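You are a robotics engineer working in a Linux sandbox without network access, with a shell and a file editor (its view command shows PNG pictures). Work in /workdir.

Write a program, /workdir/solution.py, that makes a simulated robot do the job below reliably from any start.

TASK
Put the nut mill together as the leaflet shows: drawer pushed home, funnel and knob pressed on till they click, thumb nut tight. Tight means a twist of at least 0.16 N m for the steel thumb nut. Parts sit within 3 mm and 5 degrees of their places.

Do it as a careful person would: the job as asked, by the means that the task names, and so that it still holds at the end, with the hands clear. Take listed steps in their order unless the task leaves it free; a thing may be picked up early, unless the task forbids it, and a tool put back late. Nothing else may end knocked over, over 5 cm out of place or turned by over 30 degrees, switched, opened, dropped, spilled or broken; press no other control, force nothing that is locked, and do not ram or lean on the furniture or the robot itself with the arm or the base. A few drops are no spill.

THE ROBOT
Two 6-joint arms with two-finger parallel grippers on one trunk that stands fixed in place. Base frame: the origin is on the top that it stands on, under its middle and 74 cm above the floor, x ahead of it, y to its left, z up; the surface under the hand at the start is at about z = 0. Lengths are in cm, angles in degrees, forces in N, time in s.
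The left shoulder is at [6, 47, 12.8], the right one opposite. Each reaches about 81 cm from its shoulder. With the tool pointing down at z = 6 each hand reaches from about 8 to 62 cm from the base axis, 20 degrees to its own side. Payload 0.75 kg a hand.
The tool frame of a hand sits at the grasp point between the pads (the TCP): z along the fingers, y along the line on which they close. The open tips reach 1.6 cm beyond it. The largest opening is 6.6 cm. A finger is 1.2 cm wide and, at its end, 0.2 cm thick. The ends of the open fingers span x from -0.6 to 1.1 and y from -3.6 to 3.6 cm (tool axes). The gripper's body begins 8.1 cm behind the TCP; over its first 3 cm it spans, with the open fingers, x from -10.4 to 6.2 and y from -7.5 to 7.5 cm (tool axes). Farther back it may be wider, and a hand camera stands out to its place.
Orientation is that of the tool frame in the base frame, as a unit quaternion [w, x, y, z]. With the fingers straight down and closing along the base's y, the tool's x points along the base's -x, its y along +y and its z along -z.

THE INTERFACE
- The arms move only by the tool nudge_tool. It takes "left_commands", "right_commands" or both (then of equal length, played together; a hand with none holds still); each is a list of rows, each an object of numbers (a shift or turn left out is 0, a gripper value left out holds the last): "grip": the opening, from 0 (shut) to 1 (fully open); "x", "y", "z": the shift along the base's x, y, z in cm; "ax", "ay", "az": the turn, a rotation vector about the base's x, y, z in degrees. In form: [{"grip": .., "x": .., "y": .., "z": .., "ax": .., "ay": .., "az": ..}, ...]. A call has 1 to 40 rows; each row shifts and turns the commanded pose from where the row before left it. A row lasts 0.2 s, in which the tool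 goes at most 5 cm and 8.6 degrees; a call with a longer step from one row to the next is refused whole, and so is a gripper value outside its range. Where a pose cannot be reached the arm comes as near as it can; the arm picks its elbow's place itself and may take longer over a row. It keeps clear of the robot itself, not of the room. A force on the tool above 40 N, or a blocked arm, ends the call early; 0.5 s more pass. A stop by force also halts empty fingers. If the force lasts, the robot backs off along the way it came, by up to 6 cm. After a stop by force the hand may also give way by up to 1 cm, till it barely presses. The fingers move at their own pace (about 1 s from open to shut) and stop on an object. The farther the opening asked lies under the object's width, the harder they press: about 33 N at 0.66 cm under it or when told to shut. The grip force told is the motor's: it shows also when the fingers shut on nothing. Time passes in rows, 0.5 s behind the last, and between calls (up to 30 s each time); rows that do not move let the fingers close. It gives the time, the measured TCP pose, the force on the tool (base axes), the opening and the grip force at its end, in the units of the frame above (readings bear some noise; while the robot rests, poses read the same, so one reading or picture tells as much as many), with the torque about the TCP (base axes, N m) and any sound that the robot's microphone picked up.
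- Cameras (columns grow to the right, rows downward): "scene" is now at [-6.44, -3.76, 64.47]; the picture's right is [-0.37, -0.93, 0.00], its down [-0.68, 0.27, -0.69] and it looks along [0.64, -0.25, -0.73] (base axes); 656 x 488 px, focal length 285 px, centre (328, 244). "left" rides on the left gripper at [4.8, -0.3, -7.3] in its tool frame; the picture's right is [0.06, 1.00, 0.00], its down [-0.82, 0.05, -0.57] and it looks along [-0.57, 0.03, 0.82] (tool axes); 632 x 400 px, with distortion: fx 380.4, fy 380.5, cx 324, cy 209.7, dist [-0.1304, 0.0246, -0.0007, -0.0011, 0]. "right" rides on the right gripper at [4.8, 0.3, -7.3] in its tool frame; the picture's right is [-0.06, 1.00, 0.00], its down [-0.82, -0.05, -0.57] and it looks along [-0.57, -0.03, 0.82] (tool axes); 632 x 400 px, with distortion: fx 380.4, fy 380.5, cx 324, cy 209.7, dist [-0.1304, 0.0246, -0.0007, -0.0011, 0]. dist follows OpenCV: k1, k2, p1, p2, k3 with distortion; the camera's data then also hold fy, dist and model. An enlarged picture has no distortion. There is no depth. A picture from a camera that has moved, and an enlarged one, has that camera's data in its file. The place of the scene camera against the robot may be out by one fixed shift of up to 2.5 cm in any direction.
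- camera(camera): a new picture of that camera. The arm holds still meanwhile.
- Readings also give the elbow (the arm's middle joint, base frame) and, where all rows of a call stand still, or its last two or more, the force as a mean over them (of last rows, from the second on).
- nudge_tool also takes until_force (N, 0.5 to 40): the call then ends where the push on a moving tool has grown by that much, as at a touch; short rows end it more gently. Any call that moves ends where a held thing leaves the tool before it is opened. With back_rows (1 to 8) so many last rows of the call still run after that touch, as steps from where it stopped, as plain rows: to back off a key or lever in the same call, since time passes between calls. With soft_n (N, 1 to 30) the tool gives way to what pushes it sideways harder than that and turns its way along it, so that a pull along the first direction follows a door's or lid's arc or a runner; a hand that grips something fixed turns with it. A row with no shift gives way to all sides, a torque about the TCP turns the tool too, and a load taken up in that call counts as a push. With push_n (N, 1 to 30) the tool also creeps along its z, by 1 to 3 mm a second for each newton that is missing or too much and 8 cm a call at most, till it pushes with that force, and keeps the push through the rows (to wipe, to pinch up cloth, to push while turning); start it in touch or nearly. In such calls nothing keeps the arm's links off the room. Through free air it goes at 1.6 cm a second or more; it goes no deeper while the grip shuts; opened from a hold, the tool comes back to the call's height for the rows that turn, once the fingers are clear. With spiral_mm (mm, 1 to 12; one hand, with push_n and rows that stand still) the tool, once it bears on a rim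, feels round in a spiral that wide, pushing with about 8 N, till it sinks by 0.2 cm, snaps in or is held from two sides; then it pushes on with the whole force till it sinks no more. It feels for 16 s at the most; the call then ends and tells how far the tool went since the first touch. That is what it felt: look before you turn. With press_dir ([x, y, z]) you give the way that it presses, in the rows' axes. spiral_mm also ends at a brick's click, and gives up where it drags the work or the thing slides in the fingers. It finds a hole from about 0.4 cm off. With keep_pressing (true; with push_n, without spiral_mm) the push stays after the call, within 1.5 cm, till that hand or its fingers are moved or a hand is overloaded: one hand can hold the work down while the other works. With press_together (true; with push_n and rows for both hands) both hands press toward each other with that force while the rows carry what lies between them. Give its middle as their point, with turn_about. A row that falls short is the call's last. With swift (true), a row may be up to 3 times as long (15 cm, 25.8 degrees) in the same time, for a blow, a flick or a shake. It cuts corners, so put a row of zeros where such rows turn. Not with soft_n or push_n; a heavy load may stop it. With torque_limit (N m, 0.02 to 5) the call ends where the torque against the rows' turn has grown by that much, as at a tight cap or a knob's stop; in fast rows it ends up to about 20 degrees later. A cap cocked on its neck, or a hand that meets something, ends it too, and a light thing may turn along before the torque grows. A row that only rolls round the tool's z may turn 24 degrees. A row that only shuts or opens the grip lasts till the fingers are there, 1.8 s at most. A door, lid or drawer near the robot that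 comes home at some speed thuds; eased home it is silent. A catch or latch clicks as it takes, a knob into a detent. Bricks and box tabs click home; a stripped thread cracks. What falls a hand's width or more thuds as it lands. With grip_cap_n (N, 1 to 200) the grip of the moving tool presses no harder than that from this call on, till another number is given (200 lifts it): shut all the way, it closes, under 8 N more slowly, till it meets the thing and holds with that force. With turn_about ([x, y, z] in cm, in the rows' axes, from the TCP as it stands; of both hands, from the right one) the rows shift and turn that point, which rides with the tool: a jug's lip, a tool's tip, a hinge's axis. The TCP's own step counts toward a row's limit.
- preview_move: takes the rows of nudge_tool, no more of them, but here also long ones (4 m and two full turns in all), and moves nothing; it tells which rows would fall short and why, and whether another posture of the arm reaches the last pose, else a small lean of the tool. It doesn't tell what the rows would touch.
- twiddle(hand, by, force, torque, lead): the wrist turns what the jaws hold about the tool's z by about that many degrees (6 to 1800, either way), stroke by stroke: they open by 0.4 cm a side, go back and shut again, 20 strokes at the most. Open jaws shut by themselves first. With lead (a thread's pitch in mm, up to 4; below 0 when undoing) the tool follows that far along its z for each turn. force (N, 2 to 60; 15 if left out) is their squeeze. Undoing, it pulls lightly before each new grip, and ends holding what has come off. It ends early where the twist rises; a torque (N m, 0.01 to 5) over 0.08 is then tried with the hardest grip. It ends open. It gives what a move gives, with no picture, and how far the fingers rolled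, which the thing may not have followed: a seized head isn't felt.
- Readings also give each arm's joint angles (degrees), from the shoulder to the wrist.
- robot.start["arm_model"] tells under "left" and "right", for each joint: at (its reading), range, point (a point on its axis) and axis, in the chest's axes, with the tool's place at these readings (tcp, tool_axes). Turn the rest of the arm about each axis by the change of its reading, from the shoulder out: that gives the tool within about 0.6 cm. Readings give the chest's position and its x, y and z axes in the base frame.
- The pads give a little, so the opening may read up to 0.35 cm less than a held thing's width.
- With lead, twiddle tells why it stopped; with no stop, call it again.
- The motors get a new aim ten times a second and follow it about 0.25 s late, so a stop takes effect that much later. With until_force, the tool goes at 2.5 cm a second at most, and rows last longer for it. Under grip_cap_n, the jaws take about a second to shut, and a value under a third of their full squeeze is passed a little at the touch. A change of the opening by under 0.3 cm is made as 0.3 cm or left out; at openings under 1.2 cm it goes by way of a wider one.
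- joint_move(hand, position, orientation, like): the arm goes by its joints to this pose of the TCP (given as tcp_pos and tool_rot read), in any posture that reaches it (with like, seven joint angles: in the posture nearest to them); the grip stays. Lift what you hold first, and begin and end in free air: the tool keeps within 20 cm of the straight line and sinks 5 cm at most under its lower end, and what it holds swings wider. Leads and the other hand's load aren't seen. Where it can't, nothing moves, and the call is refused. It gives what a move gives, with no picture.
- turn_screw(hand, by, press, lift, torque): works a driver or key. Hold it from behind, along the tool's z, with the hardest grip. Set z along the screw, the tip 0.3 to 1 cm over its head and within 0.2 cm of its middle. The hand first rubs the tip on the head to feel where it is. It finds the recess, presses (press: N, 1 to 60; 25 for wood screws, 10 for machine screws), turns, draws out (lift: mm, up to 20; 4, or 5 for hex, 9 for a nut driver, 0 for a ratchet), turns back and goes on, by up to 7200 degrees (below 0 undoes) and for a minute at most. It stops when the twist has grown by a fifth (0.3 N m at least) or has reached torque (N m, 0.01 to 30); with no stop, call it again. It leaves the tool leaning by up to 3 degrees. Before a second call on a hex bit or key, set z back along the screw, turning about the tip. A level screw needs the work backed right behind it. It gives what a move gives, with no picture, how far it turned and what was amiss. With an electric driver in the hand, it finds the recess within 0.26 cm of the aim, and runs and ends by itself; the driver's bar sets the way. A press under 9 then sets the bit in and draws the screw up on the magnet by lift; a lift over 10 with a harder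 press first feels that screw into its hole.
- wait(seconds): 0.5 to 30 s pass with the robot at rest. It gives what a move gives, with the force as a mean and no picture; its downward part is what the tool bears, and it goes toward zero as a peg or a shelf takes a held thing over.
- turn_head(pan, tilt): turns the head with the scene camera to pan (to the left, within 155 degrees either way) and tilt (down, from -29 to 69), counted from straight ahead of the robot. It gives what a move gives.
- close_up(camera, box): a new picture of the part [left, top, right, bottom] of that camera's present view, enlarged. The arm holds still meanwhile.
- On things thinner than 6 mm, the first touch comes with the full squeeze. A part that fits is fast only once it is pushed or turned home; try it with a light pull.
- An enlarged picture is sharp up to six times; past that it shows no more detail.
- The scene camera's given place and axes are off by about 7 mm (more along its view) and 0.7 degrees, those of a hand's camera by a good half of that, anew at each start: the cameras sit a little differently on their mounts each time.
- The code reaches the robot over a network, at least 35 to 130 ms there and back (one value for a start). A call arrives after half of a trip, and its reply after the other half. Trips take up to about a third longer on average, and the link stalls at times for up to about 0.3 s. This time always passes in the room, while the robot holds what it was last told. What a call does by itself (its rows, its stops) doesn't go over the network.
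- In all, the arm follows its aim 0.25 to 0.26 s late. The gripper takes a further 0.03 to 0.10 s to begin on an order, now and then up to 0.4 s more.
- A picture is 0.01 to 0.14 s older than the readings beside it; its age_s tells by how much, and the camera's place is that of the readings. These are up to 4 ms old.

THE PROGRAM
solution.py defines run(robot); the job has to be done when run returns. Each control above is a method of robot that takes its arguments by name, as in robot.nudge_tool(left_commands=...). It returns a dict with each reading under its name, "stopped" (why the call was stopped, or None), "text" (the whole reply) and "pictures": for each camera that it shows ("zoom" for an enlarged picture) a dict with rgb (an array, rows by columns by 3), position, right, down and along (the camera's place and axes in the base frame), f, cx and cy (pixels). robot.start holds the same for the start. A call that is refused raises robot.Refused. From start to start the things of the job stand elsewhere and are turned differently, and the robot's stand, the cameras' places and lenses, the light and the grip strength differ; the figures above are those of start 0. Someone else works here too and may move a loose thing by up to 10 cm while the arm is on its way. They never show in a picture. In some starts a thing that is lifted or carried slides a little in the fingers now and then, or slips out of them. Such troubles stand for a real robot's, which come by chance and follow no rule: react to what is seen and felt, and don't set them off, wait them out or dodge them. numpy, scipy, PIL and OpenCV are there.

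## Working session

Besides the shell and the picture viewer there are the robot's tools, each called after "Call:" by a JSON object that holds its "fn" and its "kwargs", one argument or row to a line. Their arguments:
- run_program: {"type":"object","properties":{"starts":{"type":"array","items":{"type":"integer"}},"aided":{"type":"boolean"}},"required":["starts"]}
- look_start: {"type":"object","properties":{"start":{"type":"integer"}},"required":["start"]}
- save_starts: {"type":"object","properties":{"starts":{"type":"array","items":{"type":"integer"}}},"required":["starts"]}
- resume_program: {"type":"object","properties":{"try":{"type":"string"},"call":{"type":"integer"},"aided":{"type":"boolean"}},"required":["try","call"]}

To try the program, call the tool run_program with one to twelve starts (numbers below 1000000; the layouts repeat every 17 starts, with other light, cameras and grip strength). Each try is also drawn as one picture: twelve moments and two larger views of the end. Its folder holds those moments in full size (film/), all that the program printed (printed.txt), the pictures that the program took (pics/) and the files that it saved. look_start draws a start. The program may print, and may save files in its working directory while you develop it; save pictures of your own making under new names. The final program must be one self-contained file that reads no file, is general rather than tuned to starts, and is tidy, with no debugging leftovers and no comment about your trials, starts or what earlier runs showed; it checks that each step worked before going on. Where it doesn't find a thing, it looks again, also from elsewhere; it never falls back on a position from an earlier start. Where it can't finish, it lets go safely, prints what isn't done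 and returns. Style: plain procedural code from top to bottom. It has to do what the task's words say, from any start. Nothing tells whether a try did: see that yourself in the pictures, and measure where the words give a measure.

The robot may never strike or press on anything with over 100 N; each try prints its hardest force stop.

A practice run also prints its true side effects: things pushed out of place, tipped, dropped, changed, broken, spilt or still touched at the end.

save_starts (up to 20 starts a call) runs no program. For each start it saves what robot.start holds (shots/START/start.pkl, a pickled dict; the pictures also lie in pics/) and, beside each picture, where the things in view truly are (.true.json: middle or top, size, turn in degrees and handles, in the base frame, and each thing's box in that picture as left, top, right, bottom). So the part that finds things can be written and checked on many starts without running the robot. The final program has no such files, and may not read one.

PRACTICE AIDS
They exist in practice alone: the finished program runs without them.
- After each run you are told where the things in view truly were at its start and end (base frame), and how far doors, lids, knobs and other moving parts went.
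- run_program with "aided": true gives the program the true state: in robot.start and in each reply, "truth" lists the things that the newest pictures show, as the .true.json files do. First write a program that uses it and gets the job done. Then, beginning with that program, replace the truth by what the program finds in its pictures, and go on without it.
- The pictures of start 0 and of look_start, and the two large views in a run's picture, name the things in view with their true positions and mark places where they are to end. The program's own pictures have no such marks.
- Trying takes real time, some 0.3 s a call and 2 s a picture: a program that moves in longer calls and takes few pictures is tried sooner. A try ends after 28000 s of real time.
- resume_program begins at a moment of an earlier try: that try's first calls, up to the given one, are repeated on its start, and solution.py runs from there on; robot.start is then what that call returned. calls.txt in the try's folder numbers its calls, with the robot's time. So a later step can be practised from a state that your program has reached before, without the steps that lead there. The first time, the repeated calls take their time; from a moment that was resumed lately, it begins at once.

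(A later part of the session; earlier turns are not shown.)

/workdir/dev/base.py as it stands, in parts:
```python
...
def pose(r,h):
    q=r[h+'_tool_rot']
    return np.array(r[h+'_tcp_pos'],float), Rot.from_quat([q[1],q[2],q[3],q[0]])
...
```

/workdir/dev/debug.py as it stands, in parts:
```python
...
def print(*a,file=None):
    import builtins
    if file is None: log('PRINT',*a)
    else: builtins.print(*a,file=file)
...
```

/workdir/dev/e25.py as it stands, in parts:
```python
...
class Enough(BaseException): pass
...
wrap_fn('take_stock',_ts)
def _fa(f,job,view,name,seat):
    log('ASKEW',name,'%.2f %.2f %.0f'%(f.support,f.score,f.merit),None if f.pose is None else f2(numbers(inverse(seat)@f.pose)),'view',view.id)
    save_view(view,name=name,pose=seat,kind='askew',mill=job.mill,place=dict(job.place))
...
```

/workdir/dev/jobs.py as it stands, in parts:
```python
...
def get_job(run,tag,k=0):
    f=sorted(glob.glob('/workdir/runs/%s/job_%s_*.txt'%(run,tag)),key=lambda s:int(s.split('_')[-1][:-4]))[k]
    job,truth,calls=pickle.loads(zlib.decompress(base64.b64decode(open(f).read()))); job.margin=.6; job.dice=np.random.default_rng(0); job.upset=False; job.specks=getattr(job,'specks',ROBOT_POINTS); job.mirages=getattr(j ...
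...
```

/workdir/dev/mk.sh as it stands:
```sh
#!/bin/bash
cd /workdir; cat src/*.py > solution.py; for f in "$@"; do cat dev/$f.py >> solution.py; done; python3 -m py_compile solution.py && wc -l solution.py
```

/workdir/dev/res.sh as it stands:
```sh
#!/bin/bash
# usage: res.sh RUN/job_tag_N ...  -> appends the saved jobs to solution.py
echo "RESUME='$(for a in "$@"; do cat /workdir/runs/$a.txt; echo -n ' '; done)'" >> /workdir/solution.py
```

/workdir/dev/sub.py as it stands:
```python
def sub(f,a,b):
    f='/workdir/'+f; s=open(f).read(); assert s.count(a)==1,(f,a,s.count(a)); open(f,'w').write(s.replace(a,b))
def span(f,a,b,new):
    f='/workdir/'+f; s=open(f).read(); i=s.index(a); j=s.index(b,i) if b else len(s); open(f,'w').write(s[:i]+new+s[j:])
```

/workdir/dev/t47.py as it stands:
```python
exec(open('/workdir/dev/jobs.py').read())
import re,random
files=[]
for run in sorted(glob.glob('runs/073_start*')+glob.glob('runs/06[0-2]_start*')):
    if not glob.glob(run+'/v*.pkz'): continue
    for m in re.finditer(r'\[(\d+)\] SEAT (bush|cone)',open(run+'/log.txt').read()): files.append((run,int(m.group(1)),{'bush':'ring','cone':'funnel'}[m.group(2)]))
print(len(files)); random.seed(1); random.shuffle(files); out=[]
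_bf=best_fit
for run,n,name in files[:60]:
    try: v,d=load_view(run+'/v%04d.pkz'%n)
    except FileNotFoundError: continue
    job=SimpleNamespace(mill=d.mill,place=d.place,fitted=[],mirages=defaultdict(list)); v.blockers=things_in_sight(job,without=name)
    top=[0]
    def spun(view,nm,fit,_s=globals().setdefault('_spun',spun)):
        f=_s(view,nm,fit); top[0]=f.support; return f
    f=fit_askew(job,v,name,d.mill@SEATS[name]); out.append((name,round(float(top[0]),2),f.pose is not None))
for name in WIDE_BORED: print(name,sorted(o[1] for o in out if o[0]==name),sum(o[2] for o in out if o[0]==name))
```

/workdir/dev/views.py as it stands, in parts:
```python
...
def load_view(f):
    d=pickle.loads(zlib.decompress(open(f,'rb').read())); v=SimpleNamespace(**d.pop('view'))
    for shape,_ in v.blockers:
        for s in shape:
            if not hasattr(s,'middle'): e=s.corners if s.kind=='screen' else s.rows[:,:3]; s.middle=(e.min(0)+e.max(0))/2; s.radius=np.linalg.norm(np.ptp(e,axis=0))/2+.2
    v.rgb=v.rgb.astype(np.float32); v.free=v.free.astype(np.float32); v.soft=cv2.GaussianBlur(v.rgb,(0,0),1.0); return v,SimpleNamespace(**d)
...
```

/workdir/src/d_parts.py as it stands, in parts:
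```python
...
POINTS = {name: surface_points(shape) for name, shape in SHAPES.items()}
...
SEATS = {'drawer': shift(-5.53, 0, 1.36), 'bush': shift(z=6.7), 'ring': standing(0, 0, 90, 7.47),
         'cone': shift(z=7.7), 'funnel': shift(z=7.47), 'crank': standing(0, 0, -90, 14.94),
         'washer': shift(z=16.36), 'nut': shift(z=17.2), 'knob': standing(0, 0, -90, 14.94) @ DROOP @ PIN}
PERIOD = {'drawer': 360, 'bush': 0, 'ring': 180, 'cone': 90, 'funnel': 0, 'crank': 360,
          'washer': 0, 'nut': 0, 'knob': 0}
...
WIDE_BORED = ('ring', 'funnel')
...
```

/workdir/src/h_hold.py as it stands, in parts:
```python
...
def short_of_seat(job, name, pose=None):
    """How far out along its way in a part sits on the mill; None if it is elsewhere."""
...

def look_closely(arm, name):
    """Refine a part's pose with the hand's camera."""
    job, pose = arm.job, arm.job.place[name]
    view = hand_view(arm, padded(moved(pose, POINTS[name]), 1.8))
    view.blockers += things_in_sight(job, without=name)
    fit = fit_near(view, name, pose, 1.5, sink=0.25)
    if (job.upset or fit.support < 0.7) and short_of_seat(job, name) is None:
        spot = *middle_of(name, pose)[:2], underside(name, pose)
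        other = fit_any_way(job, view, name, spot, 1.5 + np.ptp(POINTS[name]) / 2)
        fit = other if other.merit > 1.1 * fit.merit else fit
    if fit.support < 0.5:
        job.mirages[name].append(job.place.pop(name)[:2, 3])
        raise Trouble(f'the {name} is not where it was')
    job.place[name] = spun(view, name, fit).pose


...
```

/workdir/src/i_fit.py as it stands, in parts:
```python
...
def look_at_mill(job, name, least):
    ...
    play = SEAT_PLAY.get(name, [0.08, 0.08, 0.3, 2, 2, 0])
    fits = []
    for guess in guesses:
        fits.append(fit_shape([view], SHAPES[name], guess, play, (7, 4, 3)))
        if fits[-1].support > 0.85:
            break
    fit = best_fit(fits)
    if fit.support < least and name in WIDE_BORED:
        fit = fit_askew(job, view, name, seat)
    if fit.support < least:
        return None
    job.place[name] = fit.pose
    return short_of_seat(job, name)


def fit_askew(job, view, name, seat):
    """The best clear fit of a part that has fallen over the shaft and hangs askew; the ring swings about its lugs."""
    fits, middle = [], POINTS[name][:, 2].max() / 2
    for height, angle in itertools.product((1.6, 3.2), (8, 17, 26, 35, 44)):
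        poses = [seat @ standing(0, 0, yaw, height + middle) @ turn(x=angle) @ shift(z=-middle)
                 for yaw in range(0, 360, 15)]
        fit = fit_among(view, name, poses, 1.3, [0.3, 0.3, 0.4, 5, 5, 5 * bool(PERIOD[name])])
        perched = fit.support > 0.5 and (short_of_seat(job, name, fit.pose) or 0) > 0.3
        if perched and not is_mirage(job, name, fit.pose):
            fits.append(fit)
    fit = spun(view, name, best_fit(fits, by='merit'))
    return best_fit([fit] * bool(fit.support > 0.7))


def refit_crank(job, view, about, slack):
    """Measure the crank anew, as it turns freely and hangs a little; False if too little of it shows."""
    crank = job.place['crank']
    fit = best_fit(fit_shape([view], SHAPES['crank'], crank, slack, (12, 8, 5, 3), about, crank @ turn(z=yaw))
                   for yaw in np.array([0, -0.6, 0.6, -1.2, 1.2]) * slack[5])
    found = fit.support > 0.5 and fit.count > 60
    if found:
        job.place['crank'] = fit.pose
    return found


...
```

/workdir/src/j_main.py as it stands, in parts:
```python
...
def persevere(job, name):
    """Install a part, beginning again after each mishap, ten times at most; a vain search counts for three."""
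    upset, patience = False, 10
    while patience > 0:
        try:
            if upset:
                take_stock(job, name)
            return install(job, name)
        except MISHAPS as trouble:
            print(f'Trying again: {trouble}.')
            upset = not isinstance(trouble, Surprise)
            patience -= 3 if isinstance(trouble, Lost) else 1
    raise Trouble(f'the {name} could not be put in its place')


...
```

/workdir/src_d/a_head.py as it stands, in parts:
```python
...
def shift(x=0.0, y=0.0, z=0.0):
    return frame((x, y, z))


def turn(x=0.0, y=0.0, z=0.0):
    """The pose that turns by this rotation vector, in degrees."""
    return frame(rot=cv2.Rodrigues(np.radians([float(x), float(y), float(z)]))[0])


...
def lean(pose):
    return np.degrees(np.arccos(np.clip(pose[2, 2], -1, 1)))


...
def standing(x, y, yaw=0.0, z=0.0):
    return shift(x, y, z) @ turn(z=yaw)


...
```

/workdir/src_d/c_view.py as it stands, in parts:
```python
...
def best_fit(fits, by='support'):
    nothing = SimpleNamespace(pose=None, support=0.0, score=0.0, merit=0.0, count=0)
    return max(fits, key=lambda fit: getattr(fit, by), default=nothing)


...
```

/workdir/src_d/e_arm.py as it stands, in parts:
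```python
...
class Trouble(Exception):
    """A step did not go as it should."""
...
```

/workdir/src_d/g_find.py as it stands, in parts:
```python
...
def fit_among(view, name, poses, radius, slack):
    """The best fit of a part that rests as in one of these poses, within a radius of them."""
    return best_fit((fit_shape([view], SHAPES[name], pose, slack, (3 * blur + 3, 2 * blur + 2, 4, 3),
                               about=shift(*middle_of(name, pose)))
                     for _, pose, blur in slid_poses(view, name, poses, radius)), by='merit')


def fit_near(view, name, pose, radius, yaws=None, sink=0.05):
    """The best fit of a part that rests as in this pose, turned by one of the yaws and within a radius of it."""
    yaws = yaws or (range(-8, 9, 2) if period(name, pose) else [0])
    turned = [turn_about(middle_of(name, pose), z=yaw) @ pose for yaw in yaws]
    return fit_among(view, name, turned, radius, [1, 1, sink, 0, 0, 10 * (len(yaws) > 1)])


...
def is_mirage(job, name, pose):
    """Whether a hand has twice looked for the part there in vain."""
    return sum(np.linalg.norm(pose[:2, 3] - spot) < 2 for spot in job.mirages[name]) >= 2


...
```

View /workdir/pics/a.png

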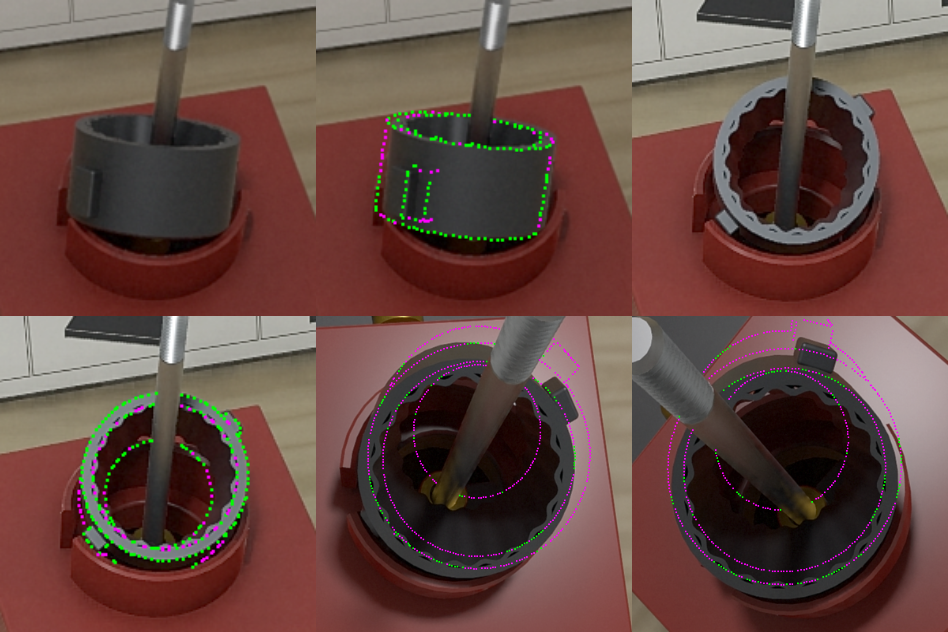

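```bash
cd /workdir; python3 - <<'E'
exec(open('dev/sub.py').read())
span('src/i_fit.py','def fit_askew(','def refit_crank(','')
sub('src/i_fit.py',"""        fit = fit_askew(job, view, name, seat)
""","""        fit = fit_askew(job, view, name)
""")
sub('src/h_hold.py','''def look_closely(arm, name):''','''def fit_askew(job, view, name):
    """The best clear fit of a part that has fallen over the shaft and hangs askew; the ring swings about its lugs."""
    fits, middle = [], POINTS[name][:, 2].max() / 2
    for height, angle in itertools.product((1.6, 3.2), (8, 17, 26, 35, 44)):
        poses = [job.mill @ SEATS[name] @ standing(0, 0, yaw, height + middle) @ turn(x=angle) @ shift(z=-middle)
                 for yaw in range(0, 360, 15)]
        fit = fit_among(view, name, poses, 1.3, [0.3, 0.3, 0.4, 5, 5, 5 * bool(PERIOD[name])])
        perched = fit.support > 0.5 and (short_of_seat(job, name, fit.pose) or 0) > 0.3
        if perched and not is_mirage(job, name, fit.pose):
            fits.append(fit)
    fit = spun(view, name, best_fit(fits, by='merit'))
    return best_fit([fit] * bool(fit.support > 0.65 and fit.score > 0.0))


def look_closely(arm, name):''')
sub('src/h_hold.py','''        fit = other if other.merit > 1.1 * fit.merit else fit
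    if fit.support < 0.5:''','''        fit = other if other.merit > 1.1 * fit.merit else fit
    elif name in WIDE_BORED and lean(pose) > 6:
        fit = best_fit([fit, fit_askew(job, view, name)], by='merit')
    if fit.support < 0.5:''')
sub('src/j_main.py',"""            patience -= 3 if isinstance(trouble, Lost) else 1
""","""            patience -= 3 if isinstance(trouble, Lost) else 1 if upset else 0.5
""")
E
sed -i 's/fit_askew(job,v,name,d.mill@SEATS\[name\])/fit_askew(job,v,name)/; s/top\[0\]=f.support/top[0]=f/; s/round(float(top\[0\]),2)/"%.2f %.2f %.0f"%(top[0].support,top[0].score,top[0].merit)/' dev/t47.py
cat > dev/t50.py <<'E'
exec(open('/workdir/dev/jobs.py').read())
import re
top=[0]
def spun(view,nm,fit,_s=spun):
    f=_s(view,nm,fit); top[0]=f; return f
out=[]
for run in sorted(glob.glob('runs/07[34]_start*')):
    text=open(run+'/log.txt').read()
    for m in re.finditer(r'ASKEW ring.* view (\d+)',text):
        v,d=load_view(run+'/v%04d.pkz'%int(m.group(1)))
        job=SimpleNamespace(mill=d.mill,place=d.place,fitted=[],mirages=defaultdict(list))
        fit_askew(job,v,'ring'); f=top[0]; out.append('%.2f %.2f %.0f'%(f.support,f.score,f.merit))
print('TRUE',sorted(out))
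for run in sorted(glob.glob('runs/074_start*')):
    text=open(run+'/log.txt').read()
    for m in re.finditer(r'\[(\d+)\] fit_near (ring|funnel)',text):
        v,d=load_view(run+'/v%04d.pkz'%int(m.group(1)))
        if lean(d.pose)<6 or d.pose[2,3]<7: continue
        job=get_job(run[5:],d.name,-1); job.mirages.clear(); t=time.time()
        a=fit_near(v,d.name,d.pose,1.5,sink=.25); fit_askew(job,v,d.name); f=top[0]
        print(run[-2:],m.group(1),d.name,'near %.2f %.0f lean %.0f | askew %.2f %.2f %.0f lean %.0f | true %d'%(a.support,a.merit,lean(a.pose),f.support,f.score,f.merit,lean(f.pose) if f.pose is not None else -1,d.truth[d.name]['tilt']),'%.0fs'%(time.time()-t))
E
export OMP_NUM_THREADS=1 OPENBLAS_NUM_THREADS=1; (python3 dev/t47.py > /tmp/t47.txt 2>&1 &) ; python3 dev/t50.py; cat /tmp/t47.txt
```

```text
TRUE ['0.68 0.55 118', '0.72 0.54 107', '0.73 0.55 117', '0.74 0.50 69', '0.74 0.58 109', '0.75 0.57 112', '0.76 0.49 69', '0.77 0.49 68', '0.78 0.59 122', '0.79 0.61 135', '0.81 0.56 85', '0.82 0.58 103', '0.82 0.59 115', '0.83 0.61 116', '0.84 0.64 134', '0.84 0.65 117', '0.84 0.65 127', '0.84 0.65 147', '0.85 0.65 128', '0.87 0.60 106', '0.87 0.60 113', '0.87 0.61 89', '0.87 0.61 90', '0.87 0.62 96', '0.87 0.68 79', '0.88 0.63 103', '0.91 0.69 80', '0.95 0.67 90']
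10 242 ring near 0.75 254 lean 31 | askew 0.78 0.61 269 lean 31 | true 30 4s
10 244 ring near 0.70 197 lean 31 | askew 0.79 0.60 246 lean 30 | true 30 4s
10 247 ring near 0.77 244 lean 31 | askew 0.76 0.59 254 lean 31 | true 30 4s
10 249 ring near 0.71 199 lean 31 | askew 0.81 0.60 260 lean 30 | true 30 4s
10 251 ring near 0.76 247 lean 31 | askew 0.80 0.60 263 lean 30 | true 30 4s
10 281 ring near 0.79 246 lean 43 | askew 0.78 0.60 250 lean 43 | true 43 4s
10 399 funnel near 0.94 264 lean 16 | askew 0.61 0.44 138 lean 16 | true 16 3s
10 434 funnel near 0.92 198 lean 16 | askew 0.93 0.59 236 lean 16 | true 16 4s
11 324 ring near 0.67 154 lean 35 | askew 0.83 0.57 222 lean 37 | true 37 4s
11 461 funnel near 0.95 343 lean 15 | askew 0.55 0.45 152 lean 15 | true 15 4s
11 491 funnel near 0.88 176 lean 16 | askew 0.86 0.56 225 lean 16 | true 16 4s
12 342 ring near 0.67 124 lean 28 | askew 0.76 0.56 221 lean 31 | true 31 4s
12 344 ring near 0.68 125 lean 28 | askew 0.77 0.56 215 lean 30 | true 31 4s
12 374 ring near 0.74 186 lean 40 | askew 0.78 0.56 232 lean 41 | true 41 4s
12 550 funnel near 0.91 247 lean 16 | askew 0.59 0.41 123 lean 15 | true 16 4s
12 580 funnel near 0.94 303 lean 15 | askew 0.90 0.62 251 lean 15 | true 15 4s
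13 277 ring near 0.75 158 lean 34 | askew 0.74 0.46 145 lean 34 | true 34 3s
13 332 ring near 0.44 47 lean 37 | askew 0.77 0.59 253 lean 35 | true 36 4s
13 348 ring near 0.31 -2 lean 37 | askew 0.60 0.43 143 lean 34 | true 36 4s
15 274 ring near 0.76 221 lean 46 | askew 0.79 0.60 257 lean 45 | true 45 4s
15 305 ring near 0.70 153 lean 44 | askew 0.79 0.55 199 lean 42 | true 42 3s
15 485 funnel near 0.96 292 lean 19 | askew 0.57 0.43 129 lean 16 | true 18 3s
15 520 funnel near 0.82 233 lean 16 | askew 0.00 0.00 0 lean -1 | true 16 3s
16 328 ring near 0.69 153 lean 34 | askew 0.72 0.53 205 lean 32 | true 33 3s
16 358 ring near 0.76 187 lean 44 | askew 0.76 0.56 217 lean 43 | true 44 3s
16 485 funnel near 0.85 195 lean 17 | askew 0.85 0.59 235 lean 17 | true 17 4s
16 517 funnel near 0.93 322 lean 17 | askew 0.50 0.38 104 lean 17 | true 17 3s
t2 255 ring near 0.78 193 lean 29 | askew 0.79 0.53 188 lean 28 | true 28 3s
t2 307 ring near 0.73 165 lean 24 | askew 0.57 0.33 76 lean 26 | true 25 3s
t2 309 ring near 0.75 162 lean 24 | askew 0.76 0.50 169 lean 25 | true 25 3s
t2 312 ring near 0.73 198 lean 24 | askew 0.70 0.51 187 lean 25 | true 25 3s
t2 456 funnel near 0.95 329 lean 16 | askew 0.95 0.79 334 lean 16 | true 16 4s
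t2 487 funnel near 0.90 248 lean 15 | askew 0.00 0.00 0 lean -1 | true 15 3s
27
ring ['0.56 0.34 48', '0.57 0.33 43', '0.57 0.34 48', '0.57 0.35 52', '0.58 0.34 47', '0.58 0.35 52', '0.59 0.32 42', '0.59 0.34 47', '0.59 0.34 48', '0.60 0.34 48', '0.61 0.33 45', '0.61 0.36 53', '0.61 0.36 55', '0.61 0.36 58', '0.62 0.38 62', '0.63 0.33 48', '0.63 0.35 51', '0.64 0.35 54'] 0
funnel ['0.00 0.00 0', '0.00 0.00 0', '0.00 0.00 0', '0.00 0.00 0', '0.00 0.00 0', '0.00 0.00 0', '0.00 0.00 0', '0.00 0.00 0', '0.51 0.43 50'] 0
```

```bash
cd /workdir; python3 - <<'E'
exec(open('dev/sub.py').read())
sub('src/h_hold.py',"fit.support > 0.65 and fit.score > 0.0","fit.support > 0.6 and fit.score > 0.43")
sub('dev/e25.py',"def _fa(f,job,view,name,seat):\n","def _fa(f,job,view,name):\n    seat=job.mill@SEATS[name]\n")
E
cat > dev/e26.py <<'E'

DBG.first=True
_i26=install
def install(job,name):
    if DBG.first: DBG.first=False; job.mirages.clear(); job.place.pop(name,None); raise Trouble('resumed')
    if name=='cone': raise Enough()
    _i26(job,name)
E
ls runs/074_start1[34] | grep job_ring; awk '$1>=312 && $1<=332' runs/074_start13/calls.txt | tr '\n' '|'; echo;  awk '$1>=280 && $1<=304' runs/074_start14/calls.txt | tr '\n' '|'
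```

```text
job_ring_240.txt
job_ring_275.txt
job_ring_330.txt
job_ring_346.txt
job_ring_369.txt
job_ring_242.txt
job_ring_303.txt
312 550.9 s close_up|313 552.4 s camera|314 554.5 s nudge_tool|315 555.9 s nudge_tool|316 557.9 s wait|317 558.9 s nudge_tool|318 562.0 s nudge_tool|319 566.0 s nudge_tool|320 568.8 s nudge_tool|321 568.9 s close_up|322 569.1 s close_up|323 575.2 s camera|324 575.3 s close_up|325 575.6 s close_up|326 575.7 s close_up|327 576.0 s close_up|328 576.1 s close_up|329 576.2 s close_up|330 576.3 s close_up|331 580.7 s nudge_tool|332 580.8 s close_up|
280 480.0 s nudge_tool|281 481.0 s nudge_tool|282 483.1 s wait|283 484.0 s nudge_tool|284 487.2 s nudge_tool|285 491.6 s nudge_tool|286 494.4 s nudge_tool|287 494.4 s close_up|288 494.6 s close_up|289 501.0 s camera|290 501.0 s close_up|291 501.2 s close_up|292 501.3 s close_up|293 501.4 s close_up|294 501.7 s close_up|295 502.0 s close_up|296 502.1 s close_up|297 502.3 s close_up|298 503.3 s close_up|299 504.3 s close_up|300 522.0 s close_up|301 525.0 s close_up|302 525.9 s close_up|303 526.9 s close_up|
```

```bash
cd /workdir; dev/mk.sh debug hooks e25 e26; dev/res.sh 074_start13/job_ring_330 074_start14/job_ring_303
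```

```text
2640 solution.py
```

Call:
{"fn": "resume_program", "kwargs": {
  "try": "074_start13",
  "call": 320,
  "aided": true
}}

```text
start 13: the program ran to its end; ended at 803 s after 134 calls; force stops 0; side effects: mill ring was dropped, not set down; picture: runs/075_start13/film.png
truly, at the start (base frame, cm): red mill body middle [32.1, -17.0, 9.2], turned -90.0 degrees; wooden mill drawer middle [31.1, -1.7, 2.3], turned -84.0 degrees; toothed ring middle [44.0, -3.7, 1.5], turned -84.0 degrees; brass bush middle [18.6, 3.1, 0.5], turned -56.0 degrees; grinding cone middle [25.5, 9.2, 4.3], turned -131.0 degrees; iron crank middle [26.0, -36.7, 1.1], turned 138.0 degrees; black washer middle [13.3, -10.0, 0.4], turned -127.0 degrees; cream feed funnel middle [42.1, -35.1, 3.2], turned 2.0 degrees; wooden crank knob middle [7.0, -20.0, 1.6], turned 151.0 degrees; steel thumb nut middle [47.3, -21.8, 0.8], turned 125.0 degrees; green hopper lid middle [29.5, 23.0, 1.6], turned 90.0 degrees; leaflet middle [61.8, -18.7, 13.3], turned -91.0 degrees; hopper middle [44.5, 33.0, 3.9], turned 90.0 degrees; green portion slide middle [29.5, 35.3, 1.6], turned 0.0 degrees
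truly, at the end (base frame, cm): red mill body middle [32.1, -17.0, 9.2], turned -90.0 degrees; wooden mill drawer middle [34.1, -17.1, 3.7], turned -90.0 degrees; toothed ring middle [36.0, -17.0, 9.0], turned 90.0 degrees; brass bush middle [36.0, -17.0, 7.2], turned -93.0 degrees; grinding cone middle [25.5, 9.2, 4.3], turned -131.0 degrees; iron crank middle [26.0, -36.7, 1.1], turned 138.0 degrees; black washer middle [13.3, -10.0, 0.4], turned -127.0 degrees; cream feed funnel middle [42.1, -35.1, 3.2], turned 2.0 degrees; wooden crank knob middle [7.0, -20.0, 1.6], turned 151.0 degrees; steel thumb nut middle [14.6, -2.9, 0.8], turned -170.0 degrees; long sleeve middle [46.0, 46.5, 5.6], turned 90.0 degrees; steel spout middle [38.7, 42.7, 2.0], turned 90.0 degrees; filler base middle [27.5, 55.5, 8.7], turned -90.0 degrees; green portion slide middle [29.5, 35.3, 1.6], turned 0.0 degrees; hopper middle [44.5, 33.0, 3.9], turned 90.0 degrees; long sleeve middle [46.0, 64.5, 5.6], turned 90.0 degrees
n install
    if name=='cone': raise Enough()
                     ^^^^^^^^^^^^^^
<run_path>.Enough
```

Call:
{"fn": "resume_program", "kwargs": {
  "try": "074_start14",
  "call": 286,
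  "aided": true
}}

```text
start 14: the program ran to its end; ended at 742 s after 141 calls; force stops 0; side effects: none; picture: runs/076_start14/film.png
truly, at the start (base frame, cm): red mill body middle [32.9, -17.8, 9.2], turned -88.0 degrees; wooden mill drawer middle [18.2, 1.3, 2.3], turned -115.0 degrees; toothed ring middle [45.5, 4.0, 1.5], turned -32.0 degrees; brass bush middle [47.4, -11.9, 0.5], turned 103.0 degrees; grinding cone middle [41.2, 12.0, 4.3], turned -20.0 degrees; iron crank middle [11.9, -17.3, 1.1], turned -76.0 degrees; black washer middle [47.9, -17.6, 0.4], turned 35.0 degrees; cream feed funnel middle [38.6, -39.1, 3.2], turned 100.0 degrees; wooden crank knob middle [23.5, -51.2, 1.6], turned 80.0 degrees; steel thumb nut middle [27.9, -37.3, 0.8], turned -135.0 degrees; green hopper lid middle [29.5, 23.0, 1.6], turned 90.0 degrees; hopper middle [44.5, 33.0, 3.9], turned 90.0 degrees; leaflet middle [61.9, -17.0, 13.3], turned -90.0 degrees; green portion slide middle [29.5, 35.3, 1.6], turned 0.0 degrees
truly, at the end (base frame, cm): red mill body middle [32.9, -17.8, 9.2], turned -88.0 degrees; wooden mill drawer middle [34.9, -17.8, 3.7], turned -88.0 degrees; toothed ring middle [36.8, -17.7, 9.0], turned -89.0 degrees; brass bush middle [36.8, -17.6, 7.2], turned -20.0 degrees; grinding cone middle [41.2, 12.0, 4.3], turned -20.0 degrees; iron crank middle [33.0, 2.9, 1.1], turned 120.0 degrees; black washer middle [21.4, -32.9, 0.4], turned -70.0 degrees; cream feed funnel middle [38.6, -39.1, 3.2], turned 100.0 degrees; wooden crank knob middle [23.5, -51.2, 1.6], turned 80.0 degrees; steel thumb nut middle [27.9, -37.3, 0.8], turned -135.0 degrees; long sleeve middle [46.0, 46.5, 5.6], turned 90.0 degrees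; steel spout middle [38.7, 42.7, 2.0], turned 90.0 degrees; filler base middle [27.5, 55.5, 8.7], turned -90.0 degrees; green portion slide middle [29.5, 35.3, 1.6], turned 0.0 degrees; hopper middle [44.5, 33.0, 3.9], turned 90.0 degrees; peg board middle [46.0, 55.5, 1.5], turned -90.0 degrees
n install
    if name=='cone': raise Enough()
                     ^^^^^^^^^^^^^^
<run_path>.Enough
```

```bash
cd /workdir; cp final_d.py solution.py; for d in runs/07[56]_*; do echo "== $d"; grep -h "ASKEW\|EXP lies [rf]\|EXP search\|PRINT\|\] relay [rf]\|NOWAY\|SEAT\|Error" $d/log.txt | grep -v "on purpose\|job.upset" | sed 's/array//; s/PRINT Trying again://' | cut -c1-110; done
```

```text
== runs/075_start13
[330]  resumed.
[334] ASKEW ring 0.76 0.49 68 0.82 1.08 1.97 27.34 -26.08 41.43 view 334
[334] SEAT ring 1.97 sup 0.77 0.82 1.08 1.97 27.34 -26.08 41.43 true ('0.20 0.20 -0.77 -160.00', 36) o 3
[342] EXP lies ring true [-0.2  0.2 10.4] tilt 36 | est (([-0.2,  0.5, 10.6]), 37)
[344] ASKEW ring 0.76 0.59 254 0.44 0.89 1.56 30.35 -18.67 25.14 view 344
[365] ASKEW ring 0.93 0.60 86 -0.43 0.69 1.95 45.23 7.92 19.77 view 365
[365] SEAT ring 1.95 sup 0.93 -0.43 0.69 1.95 45.23 7.92 19.77 true ('0.00 -0.20 0.13 -159.00', 45) o 12
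[373] EXP lies ring true [ 0.2  0.  10.6] tilt 45 | est (([ 0.3, -0.1, 10.5]), 46)
[373] relay ring right 15.00 9.00 150 margin 0.6
[375] ASKEW ring 0.81 0.55 193 -0.39 0.74 1.93 44.33 8.35 19.66 view 375
[417] ASKEW ring 0.78 0.57 95 0.92 0.07 1.86 60.13 -1.78 -151.70 view 417
[417] SEAT ring 1.86 sup 0.78 0.92 0.07 1.86 60.13 -1.78 -151.70 true ('0.00 0.00 -0.57 -158.00', 42) o 24
[425] EXP lies ring true [ 0.   0.  10.5] tilt 42 | est (([ 0.1, -0.1, 10.4]), 43)
[427] ASKEW ring 0.74 0.54 210 0.90 0.04 1.83 7.03 -41.42 -5.95 view 427
[427]  the ring needs another hold.
[429] ASKEW ring 0.78 0.61 247 0.94 0.08 1.84 59.52 -2.09 -152.40 view 429
[429]  the ring needs another hold.
[431] ASKEW ring 0.74 0.55 216 0.91 0.03 1.84 63.85 6.84 -167.35 view 431
[464] SEAT ring -0.01 sup 0.72 0.02 -0.02 -0.01 0.59 -0.25 -0.16 true ('0.00 0.00 0.03 0.00', 0) o 34
== runs/076_start14
[303]  resumed.
[307] ASKEW ring 0.70 0.55 118 -0.34 -0.82 1.75 -21.07 -39.30 -149.58 view 307
[307] SEAT ring 1.75 sup 0.7 -0.34 -0.82 1.75 -21.07 -39.30 -149.58 true ('-0.14 -0.20 -0.67 -161.00', 35) o 3
[315] EXP lies ring true [ 0.2 -0.1 10.4] tilt 35 | est (([ 0. , -0.1, 10.5]), 32)
[317] ASKEW ring 0.78 0.52 200 -0.47 -0.97 1.72 -24.89 -41.03 -148.11 view 317
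[338] ASKEW ring 0.79 0.60 95 0.93 0.19 1.85 34.20 -31.34 -72.56 view 338
[338] SEAT ring 1.85 sup 0.78 0.93 0.19 1.85 34.20 -31.34 -72.56 true ('-0.04 -0.00 -0.37 -171.00', 42) o 12
[346] EXP lies ring true [ 0.  -0.  10.4] tilt 42 | est (([-0. , -0.1, 10.4]), 43)
[346] relay ring right 12.00 -12.00 30 margin 0.6
[348] ASKEW ring 0.75 0.56 212 0.90 0.10 1.80 59.81 1.19 -155.30 view 348
[348]  the ring needs another hold.
[350] ASKEW ring 0.80 0.57 224 0.89 0.09 1.79 3.07 -42.22 7.86 view 350
[350]  the ring needs another hold.
[353] ASKEW ring 0.77 0.60 232 0.93 0.12 1.76 51.45 -13.56 -124.99 view 353
[375] ASKEW ring 0.84 0.64 137 -0.50 -0.92 1.96 13.04 60.44 145.43 view 375
[375] SEAT ring 1.96 sup 0.84 -0.50 -0.92 1.96 13.04 60.44 145.43 true ('-0.03 0.10 0.13 156.00', 45) o 23
[383] EXP lies ring true [-0.1 -0.  10.6] tilt 45 | est (([-0.1, -0.1, 10.5]), 45)
[383] relay ring right 12.00 -12.00 -120 margin 0.6
[385] ASKEW ring 0.76 0.52 176 -0.44 -0.80 2.07 12.49 60.46 144.91 view 385
[444] SEAT ring -0.03 sup 0.78 -0.03 -0.00 -0.03 0.46 0.81 -179.91 true ('-0.04 -0.00 0.03 179.00', 0) o 34
```

```bash
cd /workdir; diff -u final_d.py <(cat src/*.py) | grep '^[+-]'; dev/mk.sh; cp solution.py final_e.py; awk 'length>120' solution.py | wc -l; md5sum solution.py
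```

```text
--- final_d.py	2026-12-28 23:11:48.025168744 +0000
+++ /dev/fd/63	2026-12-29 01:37:55.283257035 +0000
+WIDE_BORED = ('ring', 'funnel')
-    return z if np.hypot(x, y) < 0.7 and -1 < z < ENTRY[name] + 0.1 else None
+    return z if np.hypot(x, y) < (2.2 if name in WIDE_BORED else 0.7) and -1 < z < ENTRY[name] + 0.1 else None
+def fit_askew(job, view, name):
+    """The best clear fit of a part that has fallen over the shaft and hangs askew; the ring swings about its lugs."""
+    fits, middle = [], POINTS[name][:, 2].max() / 2
+    for height, angle in itertools.product((1.6, 3.2), (8, 17, 26, 35, 44)):
+        poses = [job.mill @ SEATS[name] @ standing(0, 0, yaw, height + middle) @ turn(x=angle) @ shift(z=-middle)
+                 for yaw in range(0, 360, 15)]
+        fit = fit_among(view, name, poses, 1.3, [0.3, 0.3, 0.4, 5, 5, 5 * bool(PERIOD[name])])
+        perched = fit.support > 0.5 and (short_of_seat(job, name, fit.pose) or 0) > 0.3
+        if perched and not is_mirage(job, name, fit.pose):
+            fits.append(fit)
+    fit = spun(view, name, best_fit(fits, by='merit'))
+    return best_fit([fit] * bool(fit.support > 0.6 and fit.score > 0.43))
+
+
+    elif name in WIDE_BORED and lean(pose) > 6:
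+        fit = best_fit([fit, fit_askew(job, view, name)], by='merit')
+    if fit.support < least and name in WIDE_BORED:
+        fit = fit_askew(job, view, name)
-    if short is None or short > NEARLY_HOME.get(name, 0.3):
+    if short is None or short > NEARLY_HOME.get(name, 0.3) or name in WIDE_BORED and lean(job.place[name]) > 6:
-            patience -= 3 if isinstance(trouble, Lost) else 1
+            patience -= 3 if isinstance(trouble, Lost) else 1 if upset else 0.5
2428 solution.py
0
a6d9944bf9aa301e102050c892471c91  solution.py
```

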